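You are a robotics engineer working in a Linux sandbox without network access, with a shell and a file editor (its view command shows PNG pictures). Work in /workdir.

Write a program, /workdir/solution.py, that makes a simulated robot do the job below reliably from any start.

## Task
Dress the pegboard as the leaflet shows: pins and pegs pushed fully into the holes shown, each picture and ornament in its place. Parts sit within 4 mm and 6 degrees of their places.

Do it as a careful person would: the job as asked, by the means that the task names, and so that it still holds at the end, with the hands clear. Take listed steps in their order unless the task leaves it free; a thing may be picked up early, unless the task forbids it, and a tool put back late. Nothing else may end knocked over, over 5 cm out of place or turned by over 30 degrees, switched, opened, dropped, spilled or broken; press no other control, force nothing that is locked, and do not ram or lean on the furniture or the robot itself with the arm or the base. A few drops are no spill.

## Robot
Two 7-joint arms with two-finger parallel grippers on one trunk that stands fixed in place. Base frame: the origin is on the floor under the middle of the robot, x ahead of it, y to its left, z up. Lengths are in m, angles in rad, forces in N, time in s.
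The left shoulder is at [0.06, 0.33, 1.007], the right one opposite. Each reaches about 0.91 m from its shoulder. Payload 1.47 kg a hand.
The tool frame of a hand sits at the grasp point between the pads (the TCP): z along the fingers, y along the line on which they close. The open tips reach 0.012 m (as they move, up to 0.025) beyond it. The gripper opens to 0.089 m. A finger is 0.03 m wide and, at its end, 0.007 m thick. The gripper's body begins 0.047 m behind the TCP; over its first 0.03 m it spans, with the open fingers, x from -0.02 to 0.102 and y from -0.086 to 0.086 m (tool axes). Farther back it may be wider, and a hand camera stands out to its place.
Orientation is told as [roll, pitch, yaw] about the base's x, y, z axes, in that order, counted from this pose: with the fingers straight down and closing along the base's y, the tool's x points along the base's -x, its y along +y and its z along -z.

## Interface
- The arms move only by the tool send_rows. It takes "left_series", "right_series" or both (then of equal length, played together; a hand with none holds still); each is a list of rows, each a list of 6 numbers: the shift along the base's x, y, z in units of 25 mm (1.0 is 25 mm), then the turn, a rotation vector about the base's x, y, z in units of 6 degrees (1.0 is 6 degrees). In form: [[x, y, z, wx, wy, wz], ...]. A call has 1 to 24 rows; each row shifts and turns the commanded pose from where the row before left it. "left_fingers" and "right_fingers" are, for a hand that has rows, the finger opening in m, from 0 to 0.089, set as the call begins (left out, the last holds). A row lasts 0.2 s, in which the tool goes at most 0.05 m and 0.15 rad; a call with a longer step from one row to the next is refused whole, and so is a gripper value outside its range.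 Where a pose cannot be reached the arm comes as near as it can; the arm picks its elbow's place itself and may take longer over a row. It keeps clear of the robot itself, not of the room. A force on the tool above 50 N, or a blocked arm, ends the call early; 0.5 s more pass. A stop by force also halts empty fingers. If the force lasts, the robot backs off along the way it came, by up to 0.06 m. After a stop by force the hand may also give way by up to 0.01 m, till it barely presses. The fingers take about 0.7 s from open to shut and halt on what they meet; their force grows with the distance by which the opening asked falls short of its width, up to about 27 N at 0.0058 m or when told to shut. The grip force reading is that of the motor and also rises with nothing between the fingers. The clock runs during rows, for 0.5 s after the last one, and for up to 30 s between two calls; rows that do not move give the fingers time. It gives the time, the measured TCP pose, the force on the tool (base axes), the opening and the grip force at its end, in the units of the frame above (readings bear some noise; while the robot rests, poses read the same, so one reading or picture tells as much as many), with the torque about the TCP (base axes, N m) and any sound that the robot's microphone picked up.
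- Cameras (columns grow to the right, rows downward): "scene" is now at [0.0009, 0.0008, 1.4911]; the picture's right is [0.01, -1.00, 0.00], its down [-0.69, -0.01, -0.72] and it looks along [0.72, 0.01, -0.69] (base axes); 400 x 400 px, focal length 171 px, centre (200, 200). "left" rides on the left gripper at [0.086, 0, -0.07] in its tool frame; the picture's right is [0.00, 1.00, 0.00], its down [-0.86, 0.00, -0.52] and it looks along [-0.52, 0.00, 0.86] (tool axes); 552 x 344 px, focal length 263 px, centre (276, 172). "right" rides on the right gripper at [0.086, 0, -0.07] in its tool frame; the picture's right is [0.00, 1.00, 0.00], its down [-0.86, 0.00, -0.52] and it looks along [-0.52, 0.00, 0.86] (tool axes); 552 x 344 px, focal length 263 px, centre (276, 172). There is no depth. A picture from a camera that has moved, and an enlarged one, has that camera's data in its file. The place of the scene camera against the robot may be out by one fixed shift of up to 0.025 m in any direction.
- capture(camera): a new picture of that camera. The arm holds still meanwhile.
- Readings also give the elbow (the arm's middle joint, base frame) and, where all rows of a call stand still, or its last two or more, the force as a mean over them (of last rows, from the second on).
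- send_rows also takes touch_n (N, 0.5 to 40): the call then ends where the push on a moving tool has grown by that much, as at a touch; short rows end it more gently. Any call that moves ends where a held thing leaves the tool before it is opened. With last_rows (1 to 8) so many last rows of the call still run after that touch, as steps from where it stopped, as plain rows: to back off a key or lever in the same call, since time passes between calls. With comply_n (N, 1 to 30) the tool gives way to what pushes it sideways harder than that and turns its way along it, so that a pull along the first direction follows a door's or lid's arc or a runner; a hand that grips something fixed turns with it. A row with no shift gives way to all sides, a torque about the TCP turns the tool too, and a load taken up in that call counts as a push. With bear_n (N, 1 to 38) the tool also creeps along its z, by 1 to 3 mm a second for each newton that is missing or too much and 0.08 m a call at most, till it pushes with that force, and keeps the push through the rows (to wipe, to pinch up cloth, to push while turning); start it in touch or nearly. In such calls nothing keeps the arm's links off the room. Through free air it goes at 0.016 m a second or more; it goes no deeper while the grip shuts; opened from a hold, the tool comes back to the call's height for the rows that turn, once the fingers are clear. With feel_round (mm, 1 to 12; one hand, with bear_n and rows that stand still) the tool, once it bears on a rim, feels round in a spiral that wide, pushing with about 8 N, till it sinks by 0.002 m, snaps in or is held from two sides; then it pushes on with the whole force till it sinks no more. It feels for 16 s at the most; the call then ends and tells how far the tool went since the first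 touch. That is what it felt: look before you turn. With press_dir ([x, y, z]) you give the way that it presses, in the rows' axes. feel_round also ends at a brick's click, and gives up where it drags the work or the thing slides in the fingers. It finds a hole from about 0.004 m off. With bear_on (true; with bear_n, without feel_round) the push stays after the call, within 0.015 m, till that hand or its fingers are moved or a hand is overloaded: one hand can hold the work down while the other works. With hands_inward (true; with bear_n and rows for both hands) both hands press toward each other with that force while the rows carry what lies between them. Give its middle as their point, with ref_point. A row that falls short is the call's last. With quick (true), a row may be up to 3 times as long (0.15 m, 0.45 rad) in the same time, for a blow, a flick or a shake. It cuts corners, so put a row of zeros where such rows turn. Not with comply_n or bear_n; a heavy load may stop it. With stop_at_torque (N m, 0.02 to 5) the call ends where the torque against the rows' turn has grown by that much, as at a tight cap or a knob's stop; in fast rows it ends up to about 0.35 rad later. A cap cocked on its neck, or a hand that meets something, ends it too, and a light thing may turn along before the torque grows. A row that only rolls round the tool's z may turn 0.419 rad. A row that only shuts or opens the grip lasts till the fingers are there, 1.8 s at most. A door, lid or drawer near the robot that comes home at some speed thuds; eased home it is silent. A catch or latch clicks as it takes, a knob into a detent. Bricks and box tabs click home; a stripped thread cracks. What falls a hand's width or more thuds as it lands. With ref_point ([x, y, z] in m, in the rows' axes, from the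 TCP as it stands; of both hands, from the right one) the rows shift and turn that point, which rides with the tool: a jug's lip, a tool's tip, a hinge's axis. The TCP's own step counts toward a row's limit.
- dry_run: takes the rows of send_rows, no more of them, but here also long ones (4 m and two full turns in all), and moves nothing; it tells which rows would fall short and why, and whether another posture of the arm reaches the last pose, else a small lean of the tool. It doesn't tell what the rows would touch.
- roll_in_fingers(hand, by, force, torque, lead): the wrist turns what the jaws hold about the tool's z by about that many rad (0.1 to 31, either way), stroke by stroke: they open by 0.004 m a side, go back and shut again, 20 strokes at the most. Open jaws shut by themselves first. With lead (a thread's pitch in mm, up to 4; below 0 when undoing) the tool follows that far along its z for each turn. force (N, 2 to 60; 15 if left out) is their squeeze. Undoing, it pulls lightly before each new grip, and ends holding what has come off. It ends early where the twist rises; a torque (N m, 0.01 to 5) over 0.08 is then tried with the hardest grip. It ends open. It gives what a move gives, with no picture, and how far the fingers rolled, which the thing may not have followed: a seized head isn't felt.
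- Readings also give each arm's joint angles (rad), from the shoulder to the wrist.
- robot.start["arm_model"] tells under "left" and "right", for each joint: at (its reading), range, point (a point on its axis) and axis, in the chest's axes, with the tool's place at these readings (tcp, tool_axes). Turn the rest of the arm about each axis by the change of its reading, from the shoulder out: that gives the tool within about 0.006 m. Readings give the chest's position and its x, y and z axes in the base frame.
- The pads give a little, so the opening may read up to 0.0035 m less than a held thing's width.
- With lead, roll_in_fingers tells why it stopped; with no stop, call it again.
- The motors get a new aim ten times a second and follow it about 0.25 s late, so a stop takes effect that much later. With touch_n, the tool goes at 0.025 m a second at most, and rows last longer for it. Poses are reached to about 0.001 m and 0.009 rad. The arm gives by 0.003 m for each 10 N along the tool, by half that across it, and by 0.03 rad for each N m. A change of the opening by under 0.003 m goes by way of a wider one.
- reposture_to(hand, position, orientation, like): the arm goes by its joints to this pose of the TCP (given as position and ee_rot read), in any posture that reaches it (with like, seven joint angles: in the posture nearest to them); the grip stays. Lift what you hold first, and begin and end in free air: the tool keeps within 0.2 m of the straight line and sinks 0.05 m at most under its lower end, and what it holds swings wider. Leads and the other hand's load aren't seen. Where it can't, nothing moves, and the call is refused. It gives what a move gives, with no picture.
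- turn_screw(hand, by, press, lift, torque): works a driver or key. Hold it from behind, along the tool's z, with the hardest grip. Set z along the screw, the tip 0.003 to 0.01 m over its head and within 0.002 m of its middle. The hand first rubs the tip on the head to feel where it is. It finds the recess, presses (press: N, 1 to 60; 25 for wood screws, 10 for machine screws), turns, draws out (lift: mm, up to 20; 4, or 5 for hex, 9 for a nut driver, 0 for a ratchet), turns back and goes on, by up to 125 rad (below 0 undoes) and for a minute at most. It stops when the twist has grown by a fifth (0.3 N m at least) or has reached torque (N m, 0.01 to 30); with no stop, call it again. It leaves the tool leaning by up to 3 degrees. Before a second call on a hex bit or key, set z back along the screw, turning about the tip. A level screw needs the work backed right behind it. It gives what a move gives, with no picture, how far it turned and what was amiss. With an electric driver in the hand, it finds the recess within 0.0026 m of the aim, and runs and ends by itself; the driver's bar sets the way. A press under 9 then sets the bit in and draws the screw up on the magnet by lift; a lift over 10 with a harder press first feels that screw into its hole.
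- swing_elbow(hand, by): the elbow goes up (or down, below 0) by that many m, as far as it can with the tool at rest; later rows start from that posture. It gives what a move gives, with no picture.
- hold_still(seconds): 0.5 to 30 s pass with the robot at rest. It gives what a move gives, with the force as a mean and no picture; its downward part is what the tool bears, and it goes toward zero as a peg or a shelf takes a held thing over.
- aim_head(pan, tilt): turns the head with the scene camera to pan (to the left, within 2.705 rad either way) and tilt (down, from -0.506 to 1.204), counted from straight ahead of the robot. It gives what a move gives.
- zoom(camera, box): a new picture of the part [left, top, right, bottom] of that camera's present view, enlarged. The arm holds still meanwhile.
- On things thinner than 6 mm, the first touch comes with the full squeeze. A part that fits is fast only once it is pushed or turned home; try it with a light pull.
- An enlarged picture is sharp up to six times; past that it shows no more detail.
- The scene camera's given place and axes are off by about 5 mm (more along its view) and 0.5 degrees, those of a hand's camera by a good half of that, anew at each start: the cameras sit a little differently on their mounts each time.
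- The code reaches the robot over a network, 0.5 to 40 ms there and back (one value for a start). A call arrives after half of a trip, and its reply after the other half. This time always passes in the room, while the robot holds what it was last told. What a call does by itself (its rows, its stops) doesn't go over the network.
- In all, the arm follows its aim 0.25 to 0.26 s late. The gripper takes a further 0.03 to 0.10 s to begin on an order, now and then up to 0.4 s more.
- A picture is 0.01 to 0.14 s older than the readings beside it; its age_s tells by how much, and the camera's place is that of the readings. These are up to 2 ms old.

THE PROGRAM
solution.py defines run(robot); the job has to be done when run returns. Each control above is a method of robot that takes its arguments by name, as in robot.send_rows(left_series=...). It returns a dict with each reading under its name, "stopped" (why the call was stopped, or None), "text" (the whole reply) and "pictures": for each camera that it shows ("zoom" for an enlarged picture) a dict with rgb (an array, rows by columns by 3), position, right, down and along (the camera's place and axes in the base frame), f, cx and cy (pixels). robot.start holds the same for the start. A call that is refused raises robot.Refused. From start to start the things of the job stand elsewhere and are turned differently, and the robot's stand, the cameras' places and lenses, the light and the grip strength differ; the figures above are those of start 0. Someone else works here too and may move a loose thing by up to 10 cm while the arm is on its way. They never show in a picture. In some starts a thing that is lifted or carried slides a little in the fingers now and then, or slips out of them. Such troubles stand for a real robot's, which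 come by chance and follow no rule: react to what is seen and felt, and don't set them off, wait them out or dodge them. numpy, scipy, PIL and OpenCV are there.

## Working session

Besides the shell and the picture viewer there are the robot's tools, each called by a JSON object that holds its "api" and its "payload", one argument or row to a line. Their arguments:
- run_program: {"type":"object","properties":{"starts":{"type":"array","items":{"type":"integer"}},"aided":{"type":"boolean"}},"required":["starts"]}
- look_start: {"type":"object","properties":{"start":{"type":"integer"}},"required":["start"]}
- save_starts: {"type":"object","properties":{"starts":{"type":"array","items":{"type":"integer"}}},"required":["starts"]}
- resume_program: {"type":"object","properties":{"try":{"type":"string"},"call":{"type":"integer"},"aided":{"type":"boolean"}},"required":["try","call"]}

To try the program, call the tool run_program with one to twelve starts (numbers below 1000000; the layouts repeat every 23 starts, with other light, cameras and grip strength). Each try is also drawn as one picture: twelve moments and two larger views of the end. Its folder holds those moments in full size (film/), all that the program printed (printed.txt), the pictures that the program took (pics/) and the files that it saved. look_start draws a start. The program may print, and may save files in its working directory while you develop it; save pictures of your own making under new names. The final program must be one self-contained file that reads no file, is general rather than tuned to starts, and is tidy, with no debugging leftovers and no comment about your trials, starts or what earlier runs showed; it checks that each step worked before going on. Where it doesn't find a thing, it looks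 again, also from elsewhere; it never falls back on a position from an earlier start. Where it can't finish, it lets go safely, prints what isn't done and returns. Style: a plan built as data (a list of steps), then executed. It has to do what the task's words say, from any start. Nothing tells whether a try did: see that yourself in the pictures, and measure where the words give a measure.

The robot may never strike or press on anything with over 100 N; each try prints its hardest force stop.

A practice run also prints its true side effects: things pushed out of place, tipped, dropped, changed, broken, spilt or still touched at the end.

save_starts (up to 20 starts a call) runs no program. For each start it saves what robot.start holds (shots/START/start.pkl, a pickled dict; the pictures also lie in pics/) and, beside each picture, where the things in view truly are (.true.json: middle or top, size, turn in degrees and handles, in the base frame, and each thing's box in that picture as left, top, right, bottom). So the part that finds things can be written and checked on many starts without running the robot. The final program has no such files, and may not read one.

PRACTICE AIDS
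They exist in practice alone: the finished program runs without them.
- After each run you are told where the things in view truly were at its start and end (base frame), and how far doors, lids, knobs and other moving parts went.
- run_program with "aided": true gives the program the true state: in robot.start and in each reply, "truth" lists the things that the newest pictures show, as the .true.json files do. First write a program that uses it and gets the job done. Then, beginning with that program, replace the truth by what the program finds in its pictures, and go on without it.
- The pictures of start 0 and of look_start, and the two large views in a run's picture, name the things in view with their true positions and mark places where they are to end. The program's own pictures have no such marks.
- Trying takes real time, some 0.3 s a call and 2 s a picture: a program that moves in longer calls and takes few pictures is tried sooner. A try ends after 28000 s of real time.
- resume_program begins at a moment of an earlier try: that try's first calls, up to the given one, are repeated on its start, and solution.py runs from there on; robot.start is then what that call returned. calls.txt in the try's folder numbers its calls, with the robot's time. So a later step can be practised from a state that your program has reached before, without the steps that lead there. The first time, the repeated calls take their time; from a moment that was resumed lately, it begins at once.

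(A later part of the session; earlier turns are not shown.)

```bash
cd /workdir && cat src/a_head.py src/b_kin.py
```

```text
"""Dress the pegboard as the leaflet shows.

The hands calibrate their cameras on the board's holes and survey the table. Then the steps of PLAN are
done in the leaflet's order: each part is measured from close by, picked up, measured again in the fingers,
fitted by feel and checked by sight.
"""
import functools
import itertools
from collections import Counter, namedtuple
from dataclasses import dataclass, field

import cv2
import numpy as np
from scipy.optimize import least_squares
from scipy.sparse.csgraph import dijkstra
from scipy.spatial.distance import cdist
from scipy.spatial.transform import Rotation

# ---------------------------------------------------------------------------------------------- the plan
# Board frame: the origin is the middle hole of the top row; x goes into the board, y to the left, z up.
# A step's y and z are those of its hole, or its middle and its row of pegs. The order within a stage is free.

Step = namedtuple("Step", "stage action kind y z")
COLUMN, ROW, SHELF_THICKNESS = 0.065, 0.070, 0.018


def hole(column, row):
    return (3 - column) * COLUMN, -row * ROW


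PLAN = [
    Step(1, "push in", "pin", *hole(6, 2)),
    Step(1, "push in", "pin", *hole(4, 2)),
    Step(1, "push in", "pin", *hole(3, 1)),
    Step(1, "push in", "pin", *hole(2, 0)),
    Step(1, "push in", "pin", *hole(0, 0)),
    Step(2, "hang", "pear", *hole(3, 1)),
    Step(2, "hang", "house", *hole(2, 0)),
    Step(2, "hang", "fern", *hole(0, 0)),
    Step(2, "hang", "boat", *hole(4, 2)),
    Step(2, "hang", "poppy", *hole(6, 2)),
    Step(3, "push in", "peg", *hole(6, 1)),
    Step(3, "push in", "peg", *hole(4, 1)),
    Step(3, "push in", "peg", *hole(2, 3)),
    Step(3, "push in", "peg", *hole(0, 3)),
    Step(4, "lay on", "shelf", *hole(1, 3)),
    Step(4, "lay on", "shelf", *hole(5, 1)),
    Step(5, "stand", "vase", 0.175, -3 * ROW),
    Step(5, "stand", "candle", 0.085, -3 * ROW),
    Step(5, "stand", "cactus", -0.085, -ROW),
    Step(5, "stand", "jar", -0.175, -ROW),
]

HOLES = np.array([(0.0, *hole(column, row)) for row in range(4) for column in range(7)])
HOLE_RADIUS, HOLE_DEPTH = 0.0062, 0.022
TABLE_BELOW_TOP_ROW, TABLE_FRONT, TABLE_SIDE, FOOT_HEIGHT = 0.305, -0.3, 0.7, 0.006
HANDS = ("left", "right")
X, Y, Z = np.eye(3)


class Setback(Exception):
    """A step did not go as planned and has to be begun again."""


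# ---------------------------------------------------------------------------------------------- geometry

def unit(v):
    return v / np.linalg.norm(v, axis=-1, keepdims=True)


def wrap(angle):
    return (angle + np.pi) % (2 * np.pi) - np.pi


def turn(vector):
    return Rotation.from_rotvec(vector).as_matrix()


def turn_of(matrix):
    return Rotation.from_matrix(matrix).as_rotvec()


def about(axis, angle):
    """Rotation matrices about the axis 0, 1 or 2, for one angle or an array of them."""
    angle = np.asarray(angle, float)
    i, j = (axis + 1) % 3, (axis + 2) % 3
    m = np.zeros(angle.shape + (3, 3))
    m[..., axis, axis] = 1
    m[..., i, i] = m[..., j, j] = np.cos(angle)
    m[..., j, i] = np.sin(angle)
    m[..., i, j] = -m[..., j, i]
    return m


class Pose:
    """A rigid transform; `a @ b` chains two and `a(points)` maps points."""

    def __init__(self, p=(0, 0, 0), R=np.eye(3)):
        self.p, self.R = np.array(p, float), np.array(R, float)

    def __matmul__(self, other):
        return Pose(self(other.p), self.R @ other.R)

    def __call__(self, points):
        return np.asarray(points, float) @ self.R.T + self.p

    @property
    def inv(self):
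        return Pose(-self.p @ self.R, self.R.T)

    def shifted(self, by):
        return Pose(self.p + by, self.R)

    def towards(self, other, share):
        return Pose(self.p + share * (other.p - self.p), turn(share * turn_of(other.R @ self.R.T)) @ self.R)

    def gap(self, other):
        """Distance and angle to another pose."""
        return np.linalg.norm(other.p - self.p), np.linalg.norm(turn_of(other.R @ self.R.T))


def small_pose(six):
    return Pose(six[:3], turn(six[3:6]))


FINGERS_DOWN = np.diag([-1.0, 1.0, -1.0])


def from_angles(angles):
    return Rotation.from_euler("xyz", angles).as_matrix() @ FINGERS_DOWN


def to_angles(R):
    m = R @ FINGERS_DOWN
    yaw = np.arctan2(m[1, 0], m[0, 0])
    m = about(2, -yaw) @ m
    return [float(np.arctan2(-m[1, 2], m[1, 1])), float(np.arctan2(-m[2, 0], m[0, 0])), float(yaw)]


# ---------------------------------------------------------------------------------------------- the arms' shape

CAMERA_MOUNT = Pose((0.086, 0, -0.07), np.array([[0, 1, 0], [-0.8566, 0, -0.516], [-0.516, 0, 0.8566]]).T)
WIDE_OPEN = 0.089


def tip_depth(opening):
    """How far the fingertips reach beyond the TCP; they move on an arc."""
    return np.sqrt(0.055 ** 2 - (opening / 2 - 0.009) ** 2) - 0.0299


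def hand_balls(opening):
    """Balls (x, y, z, radius) that cover a hand in its tool frame; the first PAD_BALLS are the pads."""
    tip, half = tip_depth(opening), opening / 2
    knuckle = np.arcsin((half - 0.009) / 0.055) + 0.4
    pads = [(x, half + y, tip - z, 0.0037) for x in (-0.0115, 0, 0.0115) for y, z in ((0.0045, 0.0035), (0.009, 0.011))]
    pads += [(x, half + y, tip - 0.021, 0.0065) for x in (-0.009, 0.009) for y in (0.006, 0.011)]
    pads += [(x, half + y, tip - 0.032, 0.008) for x in (-0.008, 0.008) for y in (0.008, 0.0155)]
    links = [(0.006, half + 0.012, tip - 0.046, 0.011), (-0.006, half + 0.012, tip - 0.046, 0.011),
             (0, half + 0.02, tip - 0.046, 0.011),
             (0, half + 0.027, tip - 0.061, 0.013),
             (0, 0.035 + 0.044 * np.sin(knuckle), 0.044 * np.cos(knuckle) - 0.091, 0.012),
             (0, 0.034, -0.068, 0.025), (0, 0.024, -0.094, 0.034), (0, 0.045, -0.137, 0.013)]
    body = [(0, 0, -0.068, 0.025), (0, 0, -0.125, 0.044), (0, 0, -0.16, 0.043), (0, 0, -0.195, 0.043),
            (0, 0, -0.232, 0.048), (0.088, 0, -0.072, 0.022), (0.066, 0, -0.088, 0.009), (0.05, 0, -0.1, 0.009)]
    mirrored = [(x, side * y, z, r) for x, y, z, r in pads + links for side in (1, -1)]
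    return np.array(mirrored + body)


PAD_BALLS = 28


def finger_corners(opening):
    """Corners of the finger on the tool's +y side."""
    sections = [(0, 0, 0.007), (0.04, 0, 0.02), (0.065, 0.012, 0.045)]
    return np.array([(x, opening / 2 + y, tip_depth(opening) - back) for back, *ys in sections for y in ys
                     for x in (-0.015, 0.015)])


def finger_solids(tool, opening):
    """Boxes for the fingers of a hand, as they hide things from the other one."""
    return [(tool @ Pose((0, side * (opening / 2 + thick), tip_depth(opening) - back)), np.array([0.015, thick, long]), False)
            for side in (1, -1) for back, long, thick in ((0.01, 0.01, 0.004), (0.035, 0.015, 0.009), (0.09, 0.04, 0.022))]


class Chain:
    """Forward and closed-form inverse kinematics of one arm."""

    def __init__(self, model, chest):
        points, axes = np.vstack([model["point"], model["tcp"]]), unit(np.array(model["axis"]))
        for j, reading in enumerate(model["at"]):
            back = turn(-reading * axes[j])
            points[j + 1:] = (points[j + 1:] - points[j]) @ back.T + points[j]
            axes[j:] = axes[j:] @ back.T
        self.sign, self.shoulder = np.sign(axes[0, 2]), points[0] + chest
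        self.upper, self.fore, self.hand = [(points[b] - points[a]) * (1, 0, 1) for a, b in ((0, 3), (3, 5), (5, 7))]
        self.low, self.high = np.array(model["range"]).T

    def frames(self, q):
        """Elbow, wrist, TCP, forearm axes and tool axes for an array of postures."""
        s = self.sign
        upper = about(2, s * q[:, 0]) @ about(1, q[:, 1]) @ about(2, s * q[:, 2])
        fore = upper @ about(1, q[:, 3])
        cuff = fore @ about(2, s * q[:, 4])
        hand = cuff @ about(1, q[:, 5])
        elbow = self.shoulder + upper @ self.upper
        wrist = elbow + fore @ self.fore
        return elbow, wrist, wrist + hand @ self.hand, cuff, hand @ about(2, s * q[:, 6] + np.pi)

    def pose(self, q):
        _, _, tcp, _, axes = self.frames(q[None])
        return Pose(tcp[0], axes[0])

    def link_balls(self, q):
        """Centres (postures x balls x 3) and radii of balls that cover the arm's links."""
        elbow, wrist, tcp, cuff, axes = self.frames(q)
        side, along = cuff[:, :, 1], cuff[:, :, 2]
        centres = [wrist + 0.025 * side, wrist - 0.025 * side, (wrist + tcp - 0.22 * axes[:, :, 2]) / 2]
        centres += [wrist - d * along for d in (0.07, 0.14, 0.21, 0.28)]
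        centres += [self.shoulder + share * (elbow - self.shoulder) for share in (1, 0.6)]
        return np.stack(centres, 1), np.array([0.052, 0.052, 0.05, 0.075, 0.075, 0.065, 0.065, 0.08, 0.075])

    def postures(self, pose, count=72, margin=0.2):
        """Joint angles that reach a pose, sampled along the last joint."""
        s, q7 = self.sign, np.linspace(self.low[6] + margin, self.high[6] - margin, count)
        hand = pose.R @ about(2, -s * q7 - np.pi)
        reach = pose.p - hand @ self.hand - self.shoulder
        a, b = np.linalg.norm(self.upper), np.linalg.norm(self.fore)
        bend = ((reach ** 2).sum(1) - a * a - b * b) / (2 * a * b)
        q4 = np.arccos(bend.clip(-1, 1)) + np.arcsin(self.upper[0] / a) - np.arcsin(self.fore[0] / b)
        in_fore, in_hand = about(1, -q4) @ self.upper + self.fore, np.einsum("nij,ni->nj", hand, reach)
        lean = in_fore[:, 2] / np.hypot(in_hand[:, 0], in_hand[:, 2])
        valid, found = (bend < 0.96) & (abs(lean) < 1), []
        for side in (1, -1):
            q6 = np.arctan2(-in_hand[:, 0], in_hand[:, 2]) + side * np.arccos(lean.clip(-1, 1))
            cuff = hand @ about(1, -q6)
            in_cuff = np.einsum("nij,ni->nj", cuff, reach)
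            q5 = np.arctan2(in_fore[:, 1], in_fore[:, 0]) - np.arctan2(in_cuff[:, 1], in_cuff[:, 0])
            m = cuff @ about(2, -q5) @ about(1, -q4)
            q1, q3 = np.arctan2(m[:, 1, 2], m[:, 0, 2]), np.arctan2(m[:, 2, 1], -m[:, 2, 0])
            for flip in (0, np.pi):
                q2 = np.arccos(m[:, 2, 2].clip(-1, 1)) * np.cos(flip)
                angles = [wrap(s * q1 + flip), q2, wrap(s * q3 + flip), q4, wrap(s * q5), wrap(q6 - 0.7) + 0.7, q7]
                found.append(np.stack(angles, 1)[valid])
        q = np.concatenate(found)
        return q[self.slack(q) >= margin - 1e-6]

    def slack(self, q):
        return np.minimum(q - self.low, self.high - q).min(-1)

    def drawn_to(self, q, places):
        """Postures near an array of postures that have the TCP near given places."""
        for _ in range(5):
            tcp = self.frames((q[:, None] + 1e-5 * np.eye(8, 7, -1)).reshape(-1, 7))[2].reshape(-1, 8, 3)
            steps = np.linalg.pinv((tcp[:, 1:] - tcp[:, :1]) / 1e-5, rcond=0.05)
            q = np.clip(q + np.einsum("ni,nij->nj", places - tcp[:, 0], steps), self.low + 0.2, self.high - 0.2)
        return q

    def follow(self, q, poses):
        """The postures that least joint motion gives along a list of poses, or None if it fails."""
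        trail = []
        for pose in poses:
            for _ in range(12):
                _, _, tcp, _, axes = self.frames(np.vstack([q, q + 1e-5 * np.eye(7)]))
                error = np.r_[pose.p - tcp[0], 0.3 * turn_of(pose.R @ axes[0].T)]
                if np.linalg.norm(error) < 5e-4:
                    break
                spin = axes[1:] @ axes[0].T
                jacobian = np.c_[tcp[1:] - tcp[0], 0.3 * spin[:, (2, 0, 1), (1, 2, 0)]].T / 1e-5
                q = q + jacobian.T @ np.linalg.solve(jacobian @ jacobian.T + 1e-4 * np.eye(6), error)
            else:
                return None
            if self.slack(q) < 0.08:
                return None
            trail.append(q)
        return np.array(trail)


class Room:
    """Boxes and cylinders to keep clear of: (pose, half sizes, whether round about its z)."""

    def __init__(self, solids):
        self.centres = np.array([pose.p for pose, _, _ in solids])
        self.axes = np.array([pose.R for pose, _, _ in solids])
        self.halves = np.array([half for _, half, _ in solids])
        self.round = np.array([is_round for _, _, is_round in solids])

    def distance(self, points):
        """Signed distance from each point to the nearest solid."""
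        flat = points.reshape(-1, 3)
        low, high = flat.min(0) - 0.13, flat.max(0) + 0.13
        nearest = np.full(len(flat), 0.13)
        for centre, axes, half, is_round in zip(self.centres, self.axes, self.halves, self.round):
            extent = abs(axes) @ half
            if (centre + extent < low).any() or (centre - extent > high).any():
                continue
            x, y, z = abs((flat - centre) @ axes).T
            x, y = (np.hypot(x, y) - half[0], -1.0) if is_round else (x - half[0], y - half[1])
            z = z - half[2]
            outside = np.sqrt(np.maximum(x, 0) ** 2 + np.maximum(y, 0) ** 2 + np.maximum(z, 0) ** 2)
            nearest = np.minimum(nearest, outside + np.minimum(np.maximum(np.maximum(x, y), z), 0))
        return nearest.reshape(points.shape[:-1])

    def clearance(self, poses, balls):
        """Clearance of each ball at each of the poses that carry them."""
        axes, places = np.array([pose.R for pose in poses]), np.array([pose.p for pose in poses])
        return self.distance(np.einsum("nij,bj->nbi", axes, balls[:, :3]) + places[:, None]) - balls[:, 3]
```

```bash
cd /workdir && cat src/b_shapes.py
```

```text
# ---------------------------------------------------------------------------------------------- the parts
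# Round parts have their axis along z and their foot at the origin. Pictures and shelves have the board's
# axes when they are in place. Measures in this section are in millimetres.

MM = 0.001
Grasp = namedtuple("Grasp", "pose width cost")  # the tool's pose in the part's frame
AWKWARD = 3  # grasps that cost this much serve only to move a part, not to fit it
Rest = namedtuple("Rest", "pose turns usual")  # a way to lie on the table, and how many yaws differ in looks
Spot = namedtuple("Spot", "point colour facing")  # facing is None inside a part of one colour


@dataclass
class Shape:
    bodies: list  # convex sets of vertices; their union has the part's silhouette
    faces: list  # flat outlines that show as edges, counter-clockwise from outside
    solids: list
    spots: list
    rests: list
    twins: list = field(default_factory=lambda: [Pose()])  # moves that leave the part as it was
    grasps: list = field(default_factory=list)
    is_round: bool = False
    look_alikes: tuple = (np.eye(3),)  # turns about the middle that only a close look tells apart

    def __post_init__(self):
        self.vertices = np.vstack(self.bodies)
        self.middle = (self.vertices.min(0) + self.vertices.max(0)) / 2
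        balls = []
        for pose, half, _ in self.solids:
            counts = np.ceil(half / max(half.min(), 0.008) - 0.01).astype(int)
            axes = [(2 * np.arange(n) + 1 - n) * h / n for n, h in zip(counts, half)]
            centres = pose(np.stack(np.meshgrid(*axes), -1).reshape(-1, 3))
            balls += [(*centre, 1.2 * (half / counts).max()) for centre in centres]
        self.balls = np.array(balls)
        self.flips = [Pose(self.middle, turning) @ Pose(-self.middle) for turning in self.look_alikes]


def circle(z, radius, count=24):
    angles = np.arange(count) * 2 * np.pi / count
    return np.c_[radius * np.cos(angles), radius * np.sin(angles), np.full(count, z)] * MM


def rectangle(half_x, half_y, z):
    return np.array([(half_x, half_y, z), (-half_x, half_y, z), (-half_x, -half_y, z), (half_x, -half_y, z)]) * MM


def box_faces(half_x, half_y, half_z):
    return [rectangle(*halves) @ (turning @ flip).T for flip in (np.eye(3), about(0, np.pi)) for halves, turning in (
        ((half_x, half_y, half_z), np.eye(3)), ((half_z, half_y, half_x), about(1, np.pi / 2)),
        ((half_x, half_z, half_y), about(0, np.pi / 2)))]


def box(*half):
    return Pose(), np.array(half) * MM, False


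def cylinder(bottom, top, radius):
    return Pose((0, 0, (bottom + top) / 2 * MM)), np.array([radius, radius, (top - bottom) / 2]) * MM, True


def spots(colour, points, facing=None):
    return [Spot(np.array(point, float) * MM, colour, facing) for point in points]


def ring_spots(colour, heights, radius):
    return spots(colour, np.vstack([circle(z, radius, 6) for z in heights]) / MM)


def rest(turning, height, turns, usual=False):
    return Rest(Pose((0, 0, height * MM), turning), turns, usual)


def grasp(point, approach, camera_side, width, depth, cost, aside=0):
    """The fingertips go `depth` beyond `point` along `approach`; the point is `aside` from the pads' middle."""
    axes = np.c_[camera_side, np.cross(approach, camera_side), approach]
    tcp = np.array(point) * MM + (depth * MM - tip_depth(width * MM)) * approach - aside * MM * camera_side
    return Grasp(Pose(tcp, axes), width * MM, cost)


def leaning_grasps(height, width, options):
    """Grasps of a round part at a height, for each (lean from its axis in degrees, depth, cost)."""
    return [grasp((0, 0, height), about(1, lean) @ -Z, about(1, lean) @ X, width, depth, cost)
            for degrees, depth, cost in options for lean in np.radians(sorted({degrees, -degrees}))]


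def corner_grasps(height, width, leans):
    """Grasps of a lying rod with a corner of the pads, for leans from its axis in degrees."""
    return [grasp((0, 0, height), about(1, lean) @ -Z, about(1, lean) @ X, width, 3.2, AWKWARD + 1,
                  -11 * np.sign(np.sin(2 * lean))) for degrees in leans for lean in np.radians([degrees, -degrees])]


def end_grasps(length):
    """Grasps of a lying rod by its two ends."""
    return [grasp((0, 0, length / 2), X, side * Y, length, 3.2, AWKWARD + 0.5 * bool(aside), aside)
            for side in (1, -1) for aside in (0, 11, -11)]


def round_shape(runs, solids, spots, grasps, lying, twins=(Pose(),), usual=False):
    """A turned part from convex runs of (height, radius); `lying` is its (tilt, height) on its side."""
    return Shape([np.vstack([circle(*point) for point in run]) for run in runs],
                 [circle(*runs[0][0])[::-1], circle(*runs[-1][-1])], solids, spots,
                 [rest(np.eye(3), 0, 1, True), rest(about(1, np.radians(lying[0])), lying[1], 36, usual)],
                 [Pose(R=about(2, k * np.pi / 8)) @ twin for twin in twins for k in range(16)], grasps, True,
                 (np.eye(3), about(0, np.pi)))


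def pin_shape():
    grasps = leaning_grasps(45.5, 14, [(0, 14, 0), (15, 13, 0.1), (30, 10.5, 0.3), (45, 8.3, 0.6), (60, 7, 1),
                                       (78, 3.4, 2)])
    grasps += leaning_grasps(5, 12, [(90, 4.8, 1)])
    grasps += end_grasps(53) + corner_grasps(45, 14, (45, 65)) + corner_grasps(9, 12, (115, 135))
    return round_shape([[(0, 5), (1.2, 6), (22, 6)], [(22, 8), (24.5, 8), (27, 4)], [(27, 4), (37, 4)],
                        [(37, 4), (40, 7), (50, 7), (53, 5)]], [cylinder(0, 22, 6), cylinder(22, 53, 7.5)],
                       spots("brass", [(0, 0, z) for z in (3, 8, 13, 18, 23, 28, 33, 38, 43, 47, 51)])
                       + ring_spots("not brass", (10, 32), 13), grasps, (88, 7), usual=True)


def peg_shape():
    grasps = leaning_grasps(62, 12, [(0, 14, 0)])
    grasps += leaning_grasps(72, 12, [(0, 14, 0.3), (15, 13, 0.4), (30, 12, 0.5), (45, 11, 0.7), (60, 10, 1)])
    grasps += leaning_grasps(66, 12, [(85, 3.3, 2), (90, 4.6, 2)])
    grasps += end_grasps(84) + corner_grasps(66, 12, (45, 65))
    return round_shape([[(0, 5), (1.2, 6), (82.8, 6), (84, 5)]], [cylinder(0, 84, 6)],
                       spots("coal", [(0, 0, z) for z in range(22, 84, 6)]) + ring_spots("not coal", (50,), 13),
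                       grasps, (90, 6), (Pose(), Pose((0, 0, 84 * MM), about(0, np.pi))))


def ornament_shape(runs, solids, spots, height, width, lying):
    options = [(55, 11, 0), (40, 11, 0.2), (70, 11, 0.3), (25, 11, 0.6), (60, 6, 0.8), (90, 8, 1), (0, 12, 1)]
    return round_shape(runs, solids, spots, leaning_grasps(height, width, options), lying)


def picture_shape(width, height, frame, *painting):
    y, z = width / 2, height / 2
    ring = Pose((0, 0, (z + 13.3) * MM), about(1, np.pi / 2))
    wire = circle(0, 13.3, 20)
    section = np.vstack([np.eye(3), -np.eye(3), unit(np.array(list(itertools.product((1, -1), repeat=3))))]) * 1.4 * MM
    faces = box_faces(8, y, z)
    marks, shares = spots("brass", ring(wire[2::4]) / MM), (-0.85, -0.3, 0.3, 0.85)
    for side in (1, -1):
        marks += spots(frame, [(8 * side, way * (y - 3.5), share * z) for way in (1, -1) for share in shares], side * X)
        marks += spots(frame, [(8 * side, share * y, way * (z - 3.5)) for way in (1, -1) for share in (-0.35, 0.35)], side * X)
        marks += spots(frame, [(x, side * y, share * z) for x in (-4, 4) for share in shares], side * Y)
        marks += spots(frame, [(x, share * y, side * z) for x in (-4, 4) for share in (-0.8, 0.8)], side * Z)
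        marks += spots("card", [(8, side * (y - 12), share * (z - 12)) for share in (-1, -0.3, 0.3, 1)], X)
    for colour, points in painting:
        marks += spots(colour, [(-6, side * across, up) for across, up in points for side in (1, -1)], -X)
    grasps = [grasp((0, 0, up), about(1, lean) @ X, about(1, lean) @ Z * side, width,
                    (5.5 - 15 * abs(np.sin(lean))) / np.cos(lean), cost + 3 * abs(lean) + (side < 0))
              for up, cost in ((z - 20, 0), (z - 12, 0.2), (0, 0.3)) for lean in (0, 0.15, -0.15, 0.3, 0.45)
              for side in (1, -1)]
    grasps += [grasp((0, 0, up), X, side * Z, width, 1, 1.5 + (side < 0)) for up in (z - 20, 0) for side in (1, -1)]
    grasps += [grasp((0, 0, up), about(1, lean) @ -X, about(1, lean) @ Z * side, width, depth, AWKWARD + abs(lean))
               for up in (12 - z, z - 12) for lean, depth in ((0, 5.5), (0.4, 0), (-0.4, 0)) for side in (1, -1)]
    grasps += [grasp(-half * way, way, side * np.cross(way, X), 16, 12, AWKWARD + 1)
               for half, way in ((y, Y), (y, -Y), (z, Z)) for side in (1, -1)]
    rests = [rest(about(1, np.pi / 2), 8, 72, True), rest(about(1, -np.pi / 2), 8, 72), rest(np.eye(3), z, 36),
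             rest(about(0, np.pi / 2), y, 36)]
    shape = Shape([np.vstack(faces)] + [ring(np.vstack([a + section, b + section]))
                                        for a, b in zip(wire, np.roll(wire, 1, 0))],
                  faces + [rectangle(z - 7, y - 7, 8) @ about(1, side * np.pi / 2).T for side in (1, -1)],
                  [box(8, y, z), (ring, np.array([14.7, 14.7, 1.5]) * MM, True)], marks, rests, grasps=grasps)
    shape.ring = ring.p
    return shape


def shelf_shape():
    grasps = [grasp((0, along, 0), side * Z, camera * Y, 56, 6, 0.1) for along in (52, -52) for side in (1, -1)
              for camera in (1, -1)]
    grasps += [grasp((-28, along, 0), X, camera * Y, 18, 24, abs(along) / 50) for along in (0, 20, -20, 38, -38)
               for camera in (1, -1)]
    faces = box_faces(28, 90, 9)
    grooves = [rectangle(28, 7.5, 9) @ about(0, np.pi).T + (0, y * MM, 0) for y in (65, -65)]
    grooves += [rectangle(3, 7.5, 28) @ about(1, side * np.pi / 2).T + (0, y * MM, -6 * MM) for y in (65, -65)
                for side in (1, -1)]
    inside = [(x, y, 0) for x in (-22, 0, 22) for y in (-84, -50, -17, 17, 50, 84)]
    around = [(x, y, 0) for x in (-40, 40) for y in (-70, 0, 70)] + [(0, 102, 0), (0, -102, 0)]
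    return Shape([np.vstack(faces)], faces + grooves, [box(28, 90, 9)], spots("oak", inside) + spots("not oak", around),
                 [rest(np.eye(3), 9, 72, True), rest(about(1, np.pi), 9, 72), rest(about(1, np.pi / 2), 28, 72)],
                 [Pose(), Pose(R=about(2, np.pi))], grasps, look_alikes=(np.eye(3), about(1, np.pi)))


def block_shape():
    faces = box_faces(40, 115, 14)
    inside = [(x, y, 12) for x in (-35, 0, 35) for y in (-109, -72, -24, 24, 72, 109)]
    around = [(x, y, 12) for x in (-50, 50) for y in (-90, 0, 90)] + [(0, 123, 12), (0, -123, 12)]
    return Shape([np.vstack(faces)], faces, [box(40, 115, 14)], spots("beech", inside) + spots("not beech", around),
                 [rest(np.eye(3), 14, 72, True)])


SHAPES = {
    "block": block_shape(),
    "shelf": shelf_shape(),
    "boat": picture_shape(58, 76, "red", ("sky", [(16, 12), (16, 3), (6, 27)]), ("blue", [(5, -26), (16, -22)])),
    "house": picture_shape(58, 76, "gold", ("pale", [(15, 25), (5, 26), (18, 15)]), ("lawn", [(6, -26), (16, -25)])),
    "poppy": picture_shape(58, 76, "green", ("cream", [(17, 26), (18, -8), (17, -26)]), ("scarlet", [(8, 5), (7, 15)])),
    "fern": picture_shape(58, 76, "black", ("cream", [(16, 26), (17, 14), (18, 2), (17, -26), (6, -27)])),
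    "pear": picture_shape(50, 50, "white", ("slate", [(13, 12), (14, 3)]), ("yellow", [(3, -2), (4, -8)])),
    "vase": ornament_shape([[(0, 12.2), (8, 17.4), (21, 19), (38, 13.8), (50, 8)], [(50, 8), (60, 9.4)]],
                           [cylinder(0, 38, 19), cylinder(38, 60, 12)],
                           ring_spots("blue", (10, 22), 13) + ring_spots("blue", (48,), 5), 22, 38, (100, 17)),
    "candle": ornament_shape([[(0, 17.8), (46, 17.8)], [(48.5, 0.5), (53.5, 0.5)], [(46, 17.8), (48.5, 16.5)]],
                             [cylinder(0, 54, 18)], ring_spots("wax", (6, 24, 43), 13)
                             + ring_spots("not wax", (4, 24, 44), 32), 30, 35.5, (90, 17.8)),
    "cactus": ornament_shape([[(0, 14), (26, 17.7)], [(26, 19.5), (32, 19.5)],
                              [(32, 12), (41, 15.3), (51, 14.5), (58, 7.5), (60, 1)]],
                             [cylinder(0, 32, 19.5), cylinder(32, 60, 15)],
                             ring_spots("clay", (8, 18), 13) + ring_spots("leaf", (47,), 8), 27, 39, (80, 18.5)),
    "jar": ornament_shape([[(0, 17.5), (3.5, 20), (33, 20), (39, 16)], [(39, 17.3), (43, 17.3), (45.5, 4)],
                           [(45.5, 4), (49, 5.6), (52, 3.2)]], [cylinder(0, 52, 20.2)],
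                          ring_spots("ochre", (6, 22, 38), 14), 26, 40.2, (90, 20)),
    "peg": peg_shape(),
    "pin": pin_shape(),
}
SOCKETS = {"peg": [np.array([22, y, -2]) * MM for y in (-72, -24, 24, 72)],
           "pin": [np.array([-22, y, -2]) * MM for y in (-96, -48, 0, 48, 96)]}
STOCK = Counter(["block"] + [step.kind for step in PLAN])


@dataclass(eq=False)
class Part:
    kind: str
    pose: Pose
    step: Step = None  # set once the part is in its place

    @property
    def shape(self):
        return SHAPES[self.kind]

    @property
    def middle(self):
        return self.pose(self.shape.middle)

    def miss(self, pose):
        """The farthest that any point of the part is from where it would be at another pose."""
        return np.linalg.norm(pose(self.shape.vertices) - self.pose(self.shape.vertices), axis=1).max()

    def is_at(self, pose):
        """Whether the part would look much the same at another pose."""
        return any(self.miss(pose @ twin) < 0.006 for twin in self.shape.twins)

    def solids(self):
        return [(self.pose @ pose, half, is_round) for pose, half, is_round in self.shape.solids]
```

```bash
cd /workdir && cat src/c_view.py src/c_zfit.py
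```

```text
# ---------------------------------------------------------------------------------------------- pictures

def stated_pose(picture):
    axes = np.array([picture["right"], picture["down"], picture["along"]], float).T
    return Pose(picture["position"], Rotation.from_matrix(axes).as_matrix())


class View:
    """A picture with its camera's place: what carries the camera, and how the camera sits on it."""

    def __init__(self, camera, picture, carrier, mounts, opening=None):
        self.camera, self.carrier, self.mounts = camera, carrier, mounts
        self.rgb = np.ascontiguousarray(picture["rgb"])
        self.f, self.centre = picture["f"], np.array([picture["cx"], picture["cy"]]) - 0.5
        self.size = np.array(self.rgb.shape[1::-1])
        self.clear = np.ones(self.rgb.shape[:2], np.float32)
        if opening is not None:
            for side in (1, -1):
                self.blank(self.clear, [carrier(finger_corners(opening) * (1, side, 1))], 2)

    @property
    def pose(self):
        return self.carrier @ self.mounts[self.camera]

    def project(self, points, pose=None):
        local = (pose or self.pose).inv(points)
        return self.centre + self.f * local[..., :2] / np.maximum(local[..., 2:], 1e-3)

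    def inside(self, pixels, border=2):
        return ((pixels >= border) & (pixels <= self.size - 1 - border)).all(-1)

    def scale(self, point):
        """Pixels per metre at a point."""
        return self.f / max(self.pose.inv(point)[2], 1e-3)

    def blank(self, image, bodies, margin):
        """Set an image to zero where convex bodies show."""
        for body in bodies:
            hull = cv2.convexHull(np.rint(self.project(body)).clip(-9999, 9999).astype(np.int32))
            cv2.fillConvexPoly(image, hull, 0)
            cv2.polylines(image, [hull], True, 0, margin)


def sample(image, pixels):
    """Bilinear values of an image at an array of (column, row) places; 0 outside."""
    places = pixels.reshape(len(pixels), -1, 2).clip(-9999, 9999).astype(np.float32)
    return cv2.remap(image, places, None, cv2.INTER_LINEAR).reshape(pixels.shape[:-1] + image.shape[2:])


# ---------------------------------------------------------------------------------------------- the board

def board_pose(x, y, z, yaw):
    return Pose((x, y, z), about(2, yaw))


def search_board(view, spans, step):
    """The board pose, among a grid of x, y, z and yaw spans, whose holes fall on the most dark spots."""
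    radius = HOLE_RADIUS * view.scale(np.mean(spans[:3], axis=1))
    light = np.log(view.rgb[..., 0].astype(np.float32) + 10)
    size = int(5 * radius) | 1
    closed = cv2.morphologyEx(cv2.GaussianBlur(light, (0, 0), 0.3 * radius), cv2.MORPH_CLOSE, np.ones((size, size)))
    spots = cv2.GaussianBlur(light, (0, 0), 2.0 * radius) - cv2.GaussianBlur(light, (0, 0), 0.7 * radius)
    spots = np.clip(spots, -0.1, 0.1) * (closed - light > -0.1)
    xs, ys, zs = [np.arange(low, high + 1e-9, pitch) for (low, high), pitch in zip(spans, (3 * step, step, step))]
    places = np.stack(np.meshgrid(xs, ys, zs), -1).reshape(-1, 3)
    best = (-np.inf, None)
    for yaw in np.arange(spans[3][0], spans[3][1] + 1e-9, 0.04):
        total = np.zeros(len(places))
        for offset in HOLES @ about(2, yaw).T:
            column, row = np.rint(view.project(places + offset)).astype(int).T
            total += spots[row.clip(0, view.size[1] - 1), column.clip(0, view.size[0] - 1)]
        best = max(best, (total.max(), (*places[total.argmax()], yaw)), key=lambda pair: pair[0])
    return board_pose(*best[1]), best[0] / (0.1 * len(HOLES))


def measure_holes(view, board, play):
    """Indices and picture places of the holes that show a clean rim within `play` of where they should."""
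    light = view.rgb[..., :2].astype(np.float32).mean(2)
    angles = np.linspace(0, 2 * np.pi, 24, endpoint=False)
    rays = np.stack([0 * angles, np.cos(angles), np.sin(angles)], 1)
    radii = np.linspace(0.4, 1.7, 40) * HOLE_RADIUS
    offsets = np.linspace(-play, play, 15)
    shifts = np.stack(np.meshgrid([0], offsets, offsets), -1).reshape(-1, 3)
    indices, places = [], []
    for index, centre in enumerate(HOLES):
        if not view.inside(view.project(board(centre + (play + 2 * HOLE_RADIUS) * rays))).all():
            continue
        inner, outer = [sample(light, view.project(board(centre + shifts[:, None] + share * HOLE_RADIUS * rays)))
                        for share in (0.6, 1.5)]
        centre = centre + shifts[np.argmax(np.sort(outer, 1)[:, 3] - inner.mean(1))]
        for _ in range(2):
            profile = sample(light, view.project(board(centre + rays[:, None] * radii[:, None])))
            wood, dark = profile[:, -6:].mean(1), profile[:, 5:11].mean(1)
            share = ((wood[:, None] - profile) / np.maximum(wood - dark, 1)[:, None]).clip(0, 1)
            rim = radii[8] + (share[:, 8:].sum(1) - 0.5) * (radii[1] - radii[0])
            clean = (dark < 0.8 * wood) & (abs(wood / np.median(wood).clip(1) - 1) < 0.2)
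            if clean.sum() < 17:
                break
            terms = np.c_[rays[clean, 1:], np.ones(clean.sum())]
            fit = np.linalg.lstsq(terms, rim[clean], rcond=None)[0]
            centre = centre + (0, *fit[:2])
        else:
            if abs(fit[2] - HOLE_RADIUS) < 0.001 and np.std(terms @ fit - rim[clean]) < 0.0005:
                indices.append(index)
                places.append(view.project(board(centre)))
    return np.array(indices, int), np.reshape(places, (-1, 2))


def calibrate(sightings, board, mounts):
    """Board pose and camera mounts that fit all (view, hole indices, picture places) best."""
    spread = np.concatenate([[0.02] * 3 + [0.01] * 3 if camera == "scene" else [0.003] * 3 + [0.006] * 3
                             for camera in mounts])

    def unpack(x):
        return board_pose(*x[:4]), {camera: mount @ small_pose(x[4 + 6 * i:])
                                    for i, (camera, mount) in enumerate(mounts.items())}

    def misses(x):
        pose, moved = unpack(x)
        errors = [(view.project(pose(HOLES[indices]), view.carrier @ moved[view.camera]) - places).ravel()
                  / (0.6 if view.camera == "scene" else 0.25) for view, indices, places in sightings]
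        return np.concatenate(errors + [x[4:] / spread])

    start = np.r_[board.p, turn_of(board.R)[2], 0 * spread]
    fit = least_squares(misses, start, loss="soft_l1", x_scale=0.001)
    return *unpack(fit.x), np.median(abs(fit.fun))


# ---------------------------------------------------------------------------------------------- measuring a part

def along_polygon(corners, pixels, spacing):
    """Points at even steps round a polygon as it shows in a picture, and the picture's normals there."""
    sides = np.roll(pixels, -1, 0) - pixels
    lengths = np.linalg.norm(sides, axis=1) + 1e-9
    ends = np.cumsum(lengths)
    steps = np.arange(spacing / 2, ends[-1], spacing)
    side = np.searchsorted(ends, steps)
    share = 1 - (ends[side] - steps) / lengths[side]
    points = corners[side] + share[:, None] * (np.roll(corners, -1, 0) - corners)[side]
    return points, (sides[:, ::-1] * (1, -1) / lengths[:, None])[side]


def outline(shape, pose, view, room):
    """Points of a part (base frame) that should show as edges, with their normals in the picture."""
    spacing = max(0.0015 * view.scale(pose(shape.middle)), 3)
    hulls = []
    for body in shape.bodies:
        pixels = view.project(pose(body))
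        order = cv2.convexHull(pixels.astype(np.float32), returnPoints=False).ravel()
        hulls.append((pose(body[order]), pixels[order]))
    points, normals = map(np.vstack, zip(*[along_polygon(*hull, spacing) for hull in hulls]))
    beside, covered = view.project(points) + normals, np.zeros(len(points), bool)
    for _, pixels in hulls:
        outward = (np.roll(pixels, -1, 0) - pixels)[:, ::-1] * (1, -1)
        covered |= (beside @ outward.T <= (pixels * outward).sum(1)).all(1)
    found, eye = [(points[~covered], normals[~covered])], view.pose.p
    for face in map(pose, shape.faces):
        if unit(np.cross(face[1] - face[0], face[2] - face[1])) @ unit(eye - face[0]) > 0.1:
            found.append(along_polygon(face, view.project(face), 1.5 * spacing))
    points, normals = map(np.vstack, zip(*found))
    shown = sample(view.clear, view.project(points)) > 0.99 if len(points) else np.zeros(0, bool)
    points, normals = points[shown], normals[shown]
    if len(points):
        rays = points[:, None] + unit(eye - points)[:, None] * np.geomspace(0.002, 0.09, 12)[:, None]
        shown = room.distance(rays).min(1) > -0.0003
        points, normals = points[shown], normals[shown]
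    return points, normals


def edges_near(view, pixels, normals, reach):
    """Offsets (pixels) and strengths (0 to 1) of the clearest edges across each outline point."""
    offsets = np.arange(-reach - 3, reach + 4)
    places = (pixels[:, None, None] + normals[:, None, None] * offsets[:, None, None]
              + (normals[:, ::-1] * (1, -1))[:, None, None] * np.array([-1.5, 0, 1.5])[:, None])
    colours = sample(view.rgb.astype(np.float32), places.clip(0, view.size - 1)).mean(2)
    change = (2 * (colours[:, 3:-1] - colours[:, 1:-3]) + colours[:, 4:] - colours[:, :-4]) / 3
    level = colours[:, 2:-2].mean(2) + 25
    slope = np.hypot(change.mean(2), 2.5 * change.std(2))
    before, here, after = slope[:, :-2], slope[:, 1:-1], slope[:, 2:]
    contrast = here / level[:, 1:-1] * ((here > before) & (here >= after))
    exact = offsets[3:-3] + (after - before) / (2 * np.maximum(2 * here - before - after, 1e-6))
    best = np.argsort(-contrast, axis=1)[:, :5]
    contrast = np.take_along_axis(contrast, best, 1)
    return np.take_along_axis(exact, best, 1).clip(-reach, reach), contrast ** 2 / (contrast ** 2 + 0.08 ** 2)


def freedom(shifts=(), turns=()):
    """Ways in which a part may have moved: rows of (shift, turn about its middle), each at its full extent."""
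    return np.array([np.r_[shift, 0, 0, 0] for shift in shifts] + [np.r_[0, 0, 0, axis] for axis in turns])


def fit_edges(shape, pose, views, ways, room, spans=(1, 0.4, 0.15)):
    """The pose within `ways` whose outline lies best on edges, and the share of the outline that does.

    The search narrows down by `spans`, shares of the ways' extent, and ends with least squares.
    """
    middle, random = pose(shape.middle), np.random.default_rng(0)
    radius = np.linalg.norm(shape.vertices - shape.middle, axis=1).max()
    extent = np.max(np.linalg.norm(ways[:, :3], axis=1) + radius * np.linalg.norm(ways[:, 3:], axis=1))

    def moved(amounts):
        shift = amounts @ ways
        return Pose(middle + shift[:3], turn(shift[3:])) @ pose.shifted(-middle)

    amounts, share = np.zeros(len(ways)), 0.0
    for span in (*spans, 0, 0):
        rates, offsets, strengths, widths = [], [], [], []
        for view in views:
            points, normals = outline(shape, moved(amounts), view, room)
            if len(points):
                pixels, scale = view.project(points), view.scale(middle)
                motion = ways[:, None, :3] + np.cross(ways[:, None, 3:], points - middle)
                rates.append(((view.project(points + 1e-3 * motion) - pixels) * normals).sum(2).T / 1e-3)
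                offset, strength = edges_near(view, pixels, normals, int(span * extent * scale) + 6)
                offsets.append(offset)
                strengths.append(strength)
                widths.append(np.full((len(points), 1), np.hypot(0.9, max(span * extent / 10, 0.0003) * scale)))
        if sum(map(len, rates)) < 12:
            return pose, 0.0
        rates, offsets, strengths, widths = map(np.vstack, (rates, offsets, strengths, widths))
        if span:
            some = random.permutation(len(rates))[:200]
            best = np.zeros((1, len(ways)))
            for spread in (1, 0.35, 0.15):
                count = min(12 ** len(ways), 1500)
                steps = random.uniform(-spread * span, spread * span, (count, len(ways)))
                trials = np.vstack([best, best[np.arange(count) % len(best)] + steps])
                misses = ((offsets[some] - (trials @ rates[some].T)[..., None]) / widths[some]).astype(np.float32)
                support = (strengths[some] / (1 + misses ** 2)).max(2).mean(1)
                best = trials[np.argsort(0.03 * ((amounts + trials) ** 2).sum(1) - support)[:12]]
            amounts = amounts + best[0]
            continue
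        change = np.zeros(len(ways))
        for _ in range(4):
            support = strengths * np.exp(-0.5 * ((offsets - (rates @ change)[:, None]) / widths) ** 2)
            weights = support.max(1) / widths[:, 0] ** 2 * min(1, 40 / len(rates))
            aims = offsets[np.arange(len(rates)), support.argmax(1)]
            change = np.linalg.solve(rates.T * weights @ rates + 4 * np.eye(len(ways)),
                                     rates.T * weights @ aims - 4 * amounts)
        amounts, share = amounts + change, support.max(1).mean()
    return moved(amounts), share


def measure(shape, pose, views, ways, room):
    """Like fit_edges, but a fit close by counts unless one farther off is clearly better."""
    near, far = [fit_edges(shape, pose, views, ways, room, spans) for spans in ((0.15,), (1, 0.4, 0.15))]
    return far if far[1] > near[1] + 0.07 else near


# ---------------------------------------------------------------------------------------------- finding the parts

# Logarithms of red/green, blue/green and brightness, less those of the table; then the spread of brightness.
COLOURS = {
    "table": (0, 0, -0.05, 0.4), "beech": (0.36, -0.15, 0.42, 0.35), "oak": (0.44, -0.2, 0.3, 0.25),
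    "card": (0.45, -0.18, 0.36, 0.25),
    "brass": (0.4, -0.85, -0.3, 0.9), "gold": (0.39, -0.55, 0.25, 0.35), "ochre": (0.43, -0.8, 0.05, 0.4),
    "yellow": (0.33, -0.9, 0.45, 0.3), "black": (0.24, 0.09, -0.4, 0.3), "coal": (0.31, -0.08, -0.95, 0.35), "slate": (0.08, 0.16, -0.2, 0.35),
    "white": (0.2, 0.12, 0.92, 0.2), "cream": (0.22, 0.05, 0.82, 0.2), "pale": (0.18, 0.1, 0.8, 0.25),
    "wax": (0.24, 0.03, 0.6, 0.35), "sky": (0.1, 0.2, 0.76, 0.2), "blue": (-0.16, 0.38, -0.2, 0.4),
    "red": (0.87, 0.03, -0.05, 0.3), "scarlet": (1.3, -0.22, -0.1, 0.3), "clay": (0.77, -0.4, -0.7, 0.6),
    "green": (-0.12, -0.05, -0.03, 0.25), "lawn": (0, -0.43, 0.15, 0.25), "leaf": (-0.12, -0.42, -0.15, 0.3),
}
CELL = 0.002


def tones(view, table):
    """A picture as colour ratios and brightness relative to the table."""
    light = np.log(cv2.GaussianBlur(view.rgb, (0, 0), 0.7).astype(np.float32) + 6)
    image = np.dstack([light[..., 0] - light[..., 1], light[..., 2] - light[..., 1], light.mean(2)])
    grid = np.mgrid[TABLE_FRONT:0:0.005, -TABLE_SIDE:TABLE_SIDE:0.005, :1].reshape(3, -1).T
    pixels = view.project(table(grid))
    shown = sample(view.clear, pixels) > 0.99
    if shown.sum() < 20:
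        return image
    seen = sample(image, pixels[shown])
    return image - np.median(seen[seen[:, 0] <= np.percentile(seen[:, 0], 50)], axis=0)


def likeness(image, colour):
    """How like a colour each pixel of an image of tones is, from 0 to 1."""
    *mean, spread = COLOURS[colour]
    spreads = np.array([0.06 + 0.17 * abs(mean[0]), 0.06 + 0.27 * abs(mean[1]), spread], np.float32)
    distance = (((image - np.float32(mean)) / spreads) ** 2).sum(-1)
    return 1 / (1 + (distance / 5) ** 3)


class Survey:
    """What several views show on the table, told by colours and then by edges."""

    MARGIN = 70

    def __init__(self, views, board, known, stacked=False):
        self.views, self.table, self.fixtures = views, board @ Pose((0, 0, -TABLE_BELOW_TOP_ROW)), fixtures(board)
        self.known, self.stacked, self.ruled_out = list(known), stacked, []
        self.tones = [tones(view, self.table) for view in views]
        self.xs = np.arange(TABLE_FRONT - self.MARGIN * CELL, self.MARGIN * CELL, CELL)
        self.ys = np.arange(-TABLE_SIDE - self.MARGIN * CELL, TABLE_SIDE + self.MARGIN * CELL, CELL)
        self.maps, self.places, self.layers = {}, {}, {}
        self.random = np.random.default_rng(0)

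    @property
    def room(self):
        return Room(self.fixtures + [solid for part in self.known for solid in part.solids()])

    def colour_maps(self, colour):
        """For each view, how like a colour its pixels are, leaving out the known parts."""
        if colour not in self.maps:
            self.maps[colour] = [likeness(image, colour) * view.clear for image, view in zip(self.tones, self.views)]
            for part in self.known:
                self.explain(part, colour)
        return self.maps[colour]

    def explain(self, part, colour):
        """Take a known part out of the maps of a colour that it might be mistaken for, unless things may lie on it."""
        own = [COLOURS[spot.colour][:3] for spot in part.shape.spots if spot.colour in COLOURS]
        if likeness(np.array(own), colour).max() > 0.55:
            bodies = part.shape.bodies[self.stacked and not part.shape.is_round and not part.step:]
            for view, image in zip(self.views, self.maps[colour]):
                view.blank(image, map(part.pose, bodies), 3)
            self.layers = {key: layer for key, layer in self.layers.items() if key[0] != colour}

    def add(self, part):
        self.known.append(part)
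        for colour in self.maps:
            self.explain(part, colour)

    def match(self, shape, turnings, middles):
        """How well the colours match a part, for arrays of its axes and of places of its middle."""
        offsets = np.array([spot.point for spot in shape.spots]) - shape.middle
        points, total, count = offsets @ turnings.transpose(0, 2, 1) + middles[:, None], 0, 0
        for index, view in enumerate(self.views):
            pixels, sight = view.project(points), np.einsum("nij,ni->nj", turnings, unit(view.pose.p - middles))
            for spot, places, shown in zip(shape.spots, pixels.transpose(1, 0, 2), sample(view.clear, pixels).T):
                facing = 1 if spot.facing is None else (1.5 * sight @ spot.facing).clip(0, 1)
                alike = sample(self.colour_maps(spot.colour.removeprefix("not "))[index], places)
                total = total + facing * alike * (1 if spot.colour in COLOURS else -0.4)
                count = count + facing * shown * (spot.colour in COLOURS)
        return total / (count + 1)

    def credit(self, shape, pose, ways):
        """A pose refined by its edges, and how credible it is by these and its colours."""
        room = self.room
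        fitted, share = fit_edges(shape, pose, self.views, ways, room)
        match = self.match(shape, np.array([pose.R, fitted.R]), np.array([pose(shape.middle), fitted(shape.middle)]))
        return match.max() * share * (room.distance(fitted(shape.middle)) > 0.002), fitted

    # -- all over the table, for parts that lie flat

    def layer(self, colour, height):
        """The mean likeness to a colour over the views, for each cell at a height."""
        level = round(height / 0.004)
        if level not in self.places:
            cells = self.table(np.stack(np.broadcast_arrays(self.xs[:, None], self.ys, level * 0.004), -1))
            pixels = [view.project(cells).astype(np.float32) for view in self.views]
            self.places[level] = pixels, sum(sample(view.clear, p) for view, p in zip(self.views, pixels))
        maps = self.colour_maps(colour)
        if (colour, level) not in self.layers:
            pixels, count = self.places[level]
            self.layers[colour, level] = sum(map(sample, maps, pixels)) / np.maximum(count, 1)
        return self.layers[colour, level]

    def scores(self, shape, pose):
        """How well the colours match a part at a pose in the table's frame, shifted to each cell of the table."""
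        shown = [spot for spot in shape.spots if spot.facing is None or (pose.R @ spot.facing)[2] > 0.5]
        total = 0
        for spot in shown:
            x, y, z = pose(spot.point)
            layer = self.layer(spot.colour.removeprefix("not "), max(z, 0))
            layer = layer[self.MARGIN + round(x / CELL):, self.MARGIN + round(y / CELL):]
            total = total + (1 if spot.colour in COLOURS else -0.4) * layer[:len(self.xs) - 2 * self.MARGIN,
                                                                            :len(self.ys) - 2 * self.MARGIN]
        return total / sum(spot.colour in COLOURS for spot in shown)

    def guesses(self, shape, way, rise=0, count=3):
        """The (score, pose) at which the colours best match a part that lies in a given way."""
        centred = way.pose.shifted(rise * Z - way.pose(shape.middle) * (1, 1, 0))
        poses = [Pose(R=about(2, k * 2 * np.pi / way.turns)) @ centred for k in range(way.turns)]
        scores = np.array([self.scores(shape, pose) for pose in poses])
        best, found, room = scores.max(0), [], self.room
        while len(found) < count and best.max() > max(0.25, 0.6 * scores.max()):
            i, j = np.unravel_index(best.argmax(), best.shape)
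            pose = self.table @ poses[scores[:, i, j].argmax()].shifted((self.xs[self.MARGIN + i], self.ys[self.MARGIN + j], 0))
            if room.distance(pose(shape.middle)) > -0.002:
                found.append((best.max(), pose))
            best[max(i - 10, 0):i + 11, max(j - 10, 0):j + 11] = 0
        return found

    def find(self, kind, expected=()):
        """The (credit, part) of a kind that is most credible and not yet known; the credit is 0 if none shows."""
        shape = SHAPES[kind]
        if self.stacked:
            guesses = [guess for way in shape.rests for rise in (0, 0.014, 0.028) for guess in self.guesses(shape, way, rise)]
            places = []
            for _, pose in sorted(guesses, key=lambda guess: -guess[0]):
                if all(np.linalg.norm(pose(shape.middle) - other) > 0.025 for other in places + self.ruled_out):
                    places.append(pose(shape.middle))
            found = [self.search(shape, place) for place in places[:5]]
        else:
            poses = [part.pose @ Pose(socket * (side, 1, 1)) for part in self.known if part.kind == "block"
                     for socket in SOCKETS.get(kind, ()) for side in (1, -1)]
            poses += [rested(shape, pose, Room(self.fixtures)) for way in shape.rests if way.usual
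                      for _, pose in self.guesses(shape, way)]
            poses = [pose for pose in [*expected, *poses]
                     if all(np.linalg.norm(pose(shape.middle) - other) > 0.025 for other in self.ruled_out)]
            found = [(0, Pose())]
            for pose in poses:
                if 0.85 * self.match(shape, pose.R[None], pose(shape.middle)[None])[0] > max(0.25, *(f[0] for f in found)):
                    found.append(self.credit(shape, pose, on_table(shape, pose, 0.005)))
        credit, pose = max(found, key=lambda pair: pair[0], default=(0, Pose()))
        return credit, Part(kind, pose)

    # -- near one place, for parts that lie anyhow

    def search(self, shape, place):
        """The most credible (credit, pose) of a part that lies anyhow near a place."""
        random, corners, count = self.random, shape.vertices[::3 if shape.is_round else 1][:96] - shape.middle, 8000
        spin = about(2, random.uniform(0, 2 * np.pi, count))
        turnings = turn(random.normal(0, 1, (count, 3)) * random.uniform(0, 0.8, (count, 1)) ** 2) @ spin
        turnings = turnings @ np.array([way.pose.R for way in shape.rests])[np.arange(count) % len(shape.rests)]
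        middles = place + random.normal(0, 0.01, (count, 3))
        for spread in 0.8 ** np.arange(12):
            middles[:, 2] = np.maximum(middles[:, 2], self.table.p[2] - (turnings[:, 2] @ corners.T).min(1))
            scores = self.match(shape, turnings, middles).reshape(40, -1)
            best = scores.argmax(1) + np.arange(40) * scores.shape[1]
            poses = [Pose(middles[i], turnings[i]) @ Pose(-shape.middle) for i in best[np.argsort(-scores.max(1))]]
            steps = spread * random.normal(0, 1, (40, 30, 6)) * random.uniform(0, 1, (40, 30, 1)) * (np.arange(30) > 0)[:, None]
            middles = (middles[best, None] + 0.012 * steps[..., :3]).reshape(-1, 3)
            turnings = turn(0.4 * steps[..., 3:].reshape(-1, 3)) @ np.repeat(turnings[best], 30, 0)
        distinct = []
        for pose in poses[:12]:
            if all(np.linalg.norm(pose(shape.middle) - other(shape.middle)) > 0.006
                   or abs(pose.R[:, 2] @ other.R[:, 2]) < 0.95 or not shape.is_round and pose.gap(other)[1] > 0.3
                   for other in distinct):
                distinct.append(pose)
        found = [self.credit(shape, pose @ flip, freedom(0.006 * np.eye(3), 0.15 * np.eye(3)))
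                 for pose in distinct[:3] for flip in shape.flips]
        room = self.room
        return max(found, key=lambda pair: pair[0] * sum(len(outline(shape, pair[1], view, room)[0])
                                                         for view in self.views) ** 0.4)


def rested(shape, pose, room):
    """A pose raised, if need be, so that the part stands on a foot of the board instead of in it."""
    below = pose(shape.middle) * (1, 1, 0) + Z * (pose(shape.vertices)[:, 2].min() + 0.003)
    return pose.shifted(FOOT_HEIGHT * Z) if room.distance(below) < 0 else pose


def on_table(shape, pose, play):
    """The ways in which a part can be off while it lies as it does."""
    upright = shape.is_round and abs(pose.R[2, 2]) > 0.9
    radius = np.linalg.norm(shape.vertices - shape.middle, axis=1).max()
    return freedom([play * X, play * Y], [] if upright else [play / radius * Z])


def fixtures(board):
    """The table, the board with the leaflets beside it, its rail and its feet."""
    table = -TABLE_BELOW_TOP_ROW
    boxes = [((0.1, 0, table - 0.1), (0.1 - TABLE_FRONT, 1.5, 0.1)), ((0.3, 0, -0.17), (0.3, 1.5, 0.207)),
             ((0, 0, table + 0.012), (0.004, 0.23, 0.012))]
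    boxes += [((-0.066, y, table + FOOT_HEIGHT / 2), (0.067, 0.02, FOOT_HEIGHT / 2)) for y in (-0.19, 0.19)]
    return [(board @ Pose(centre), np.array(half), False) for centre, half in boxes]
```

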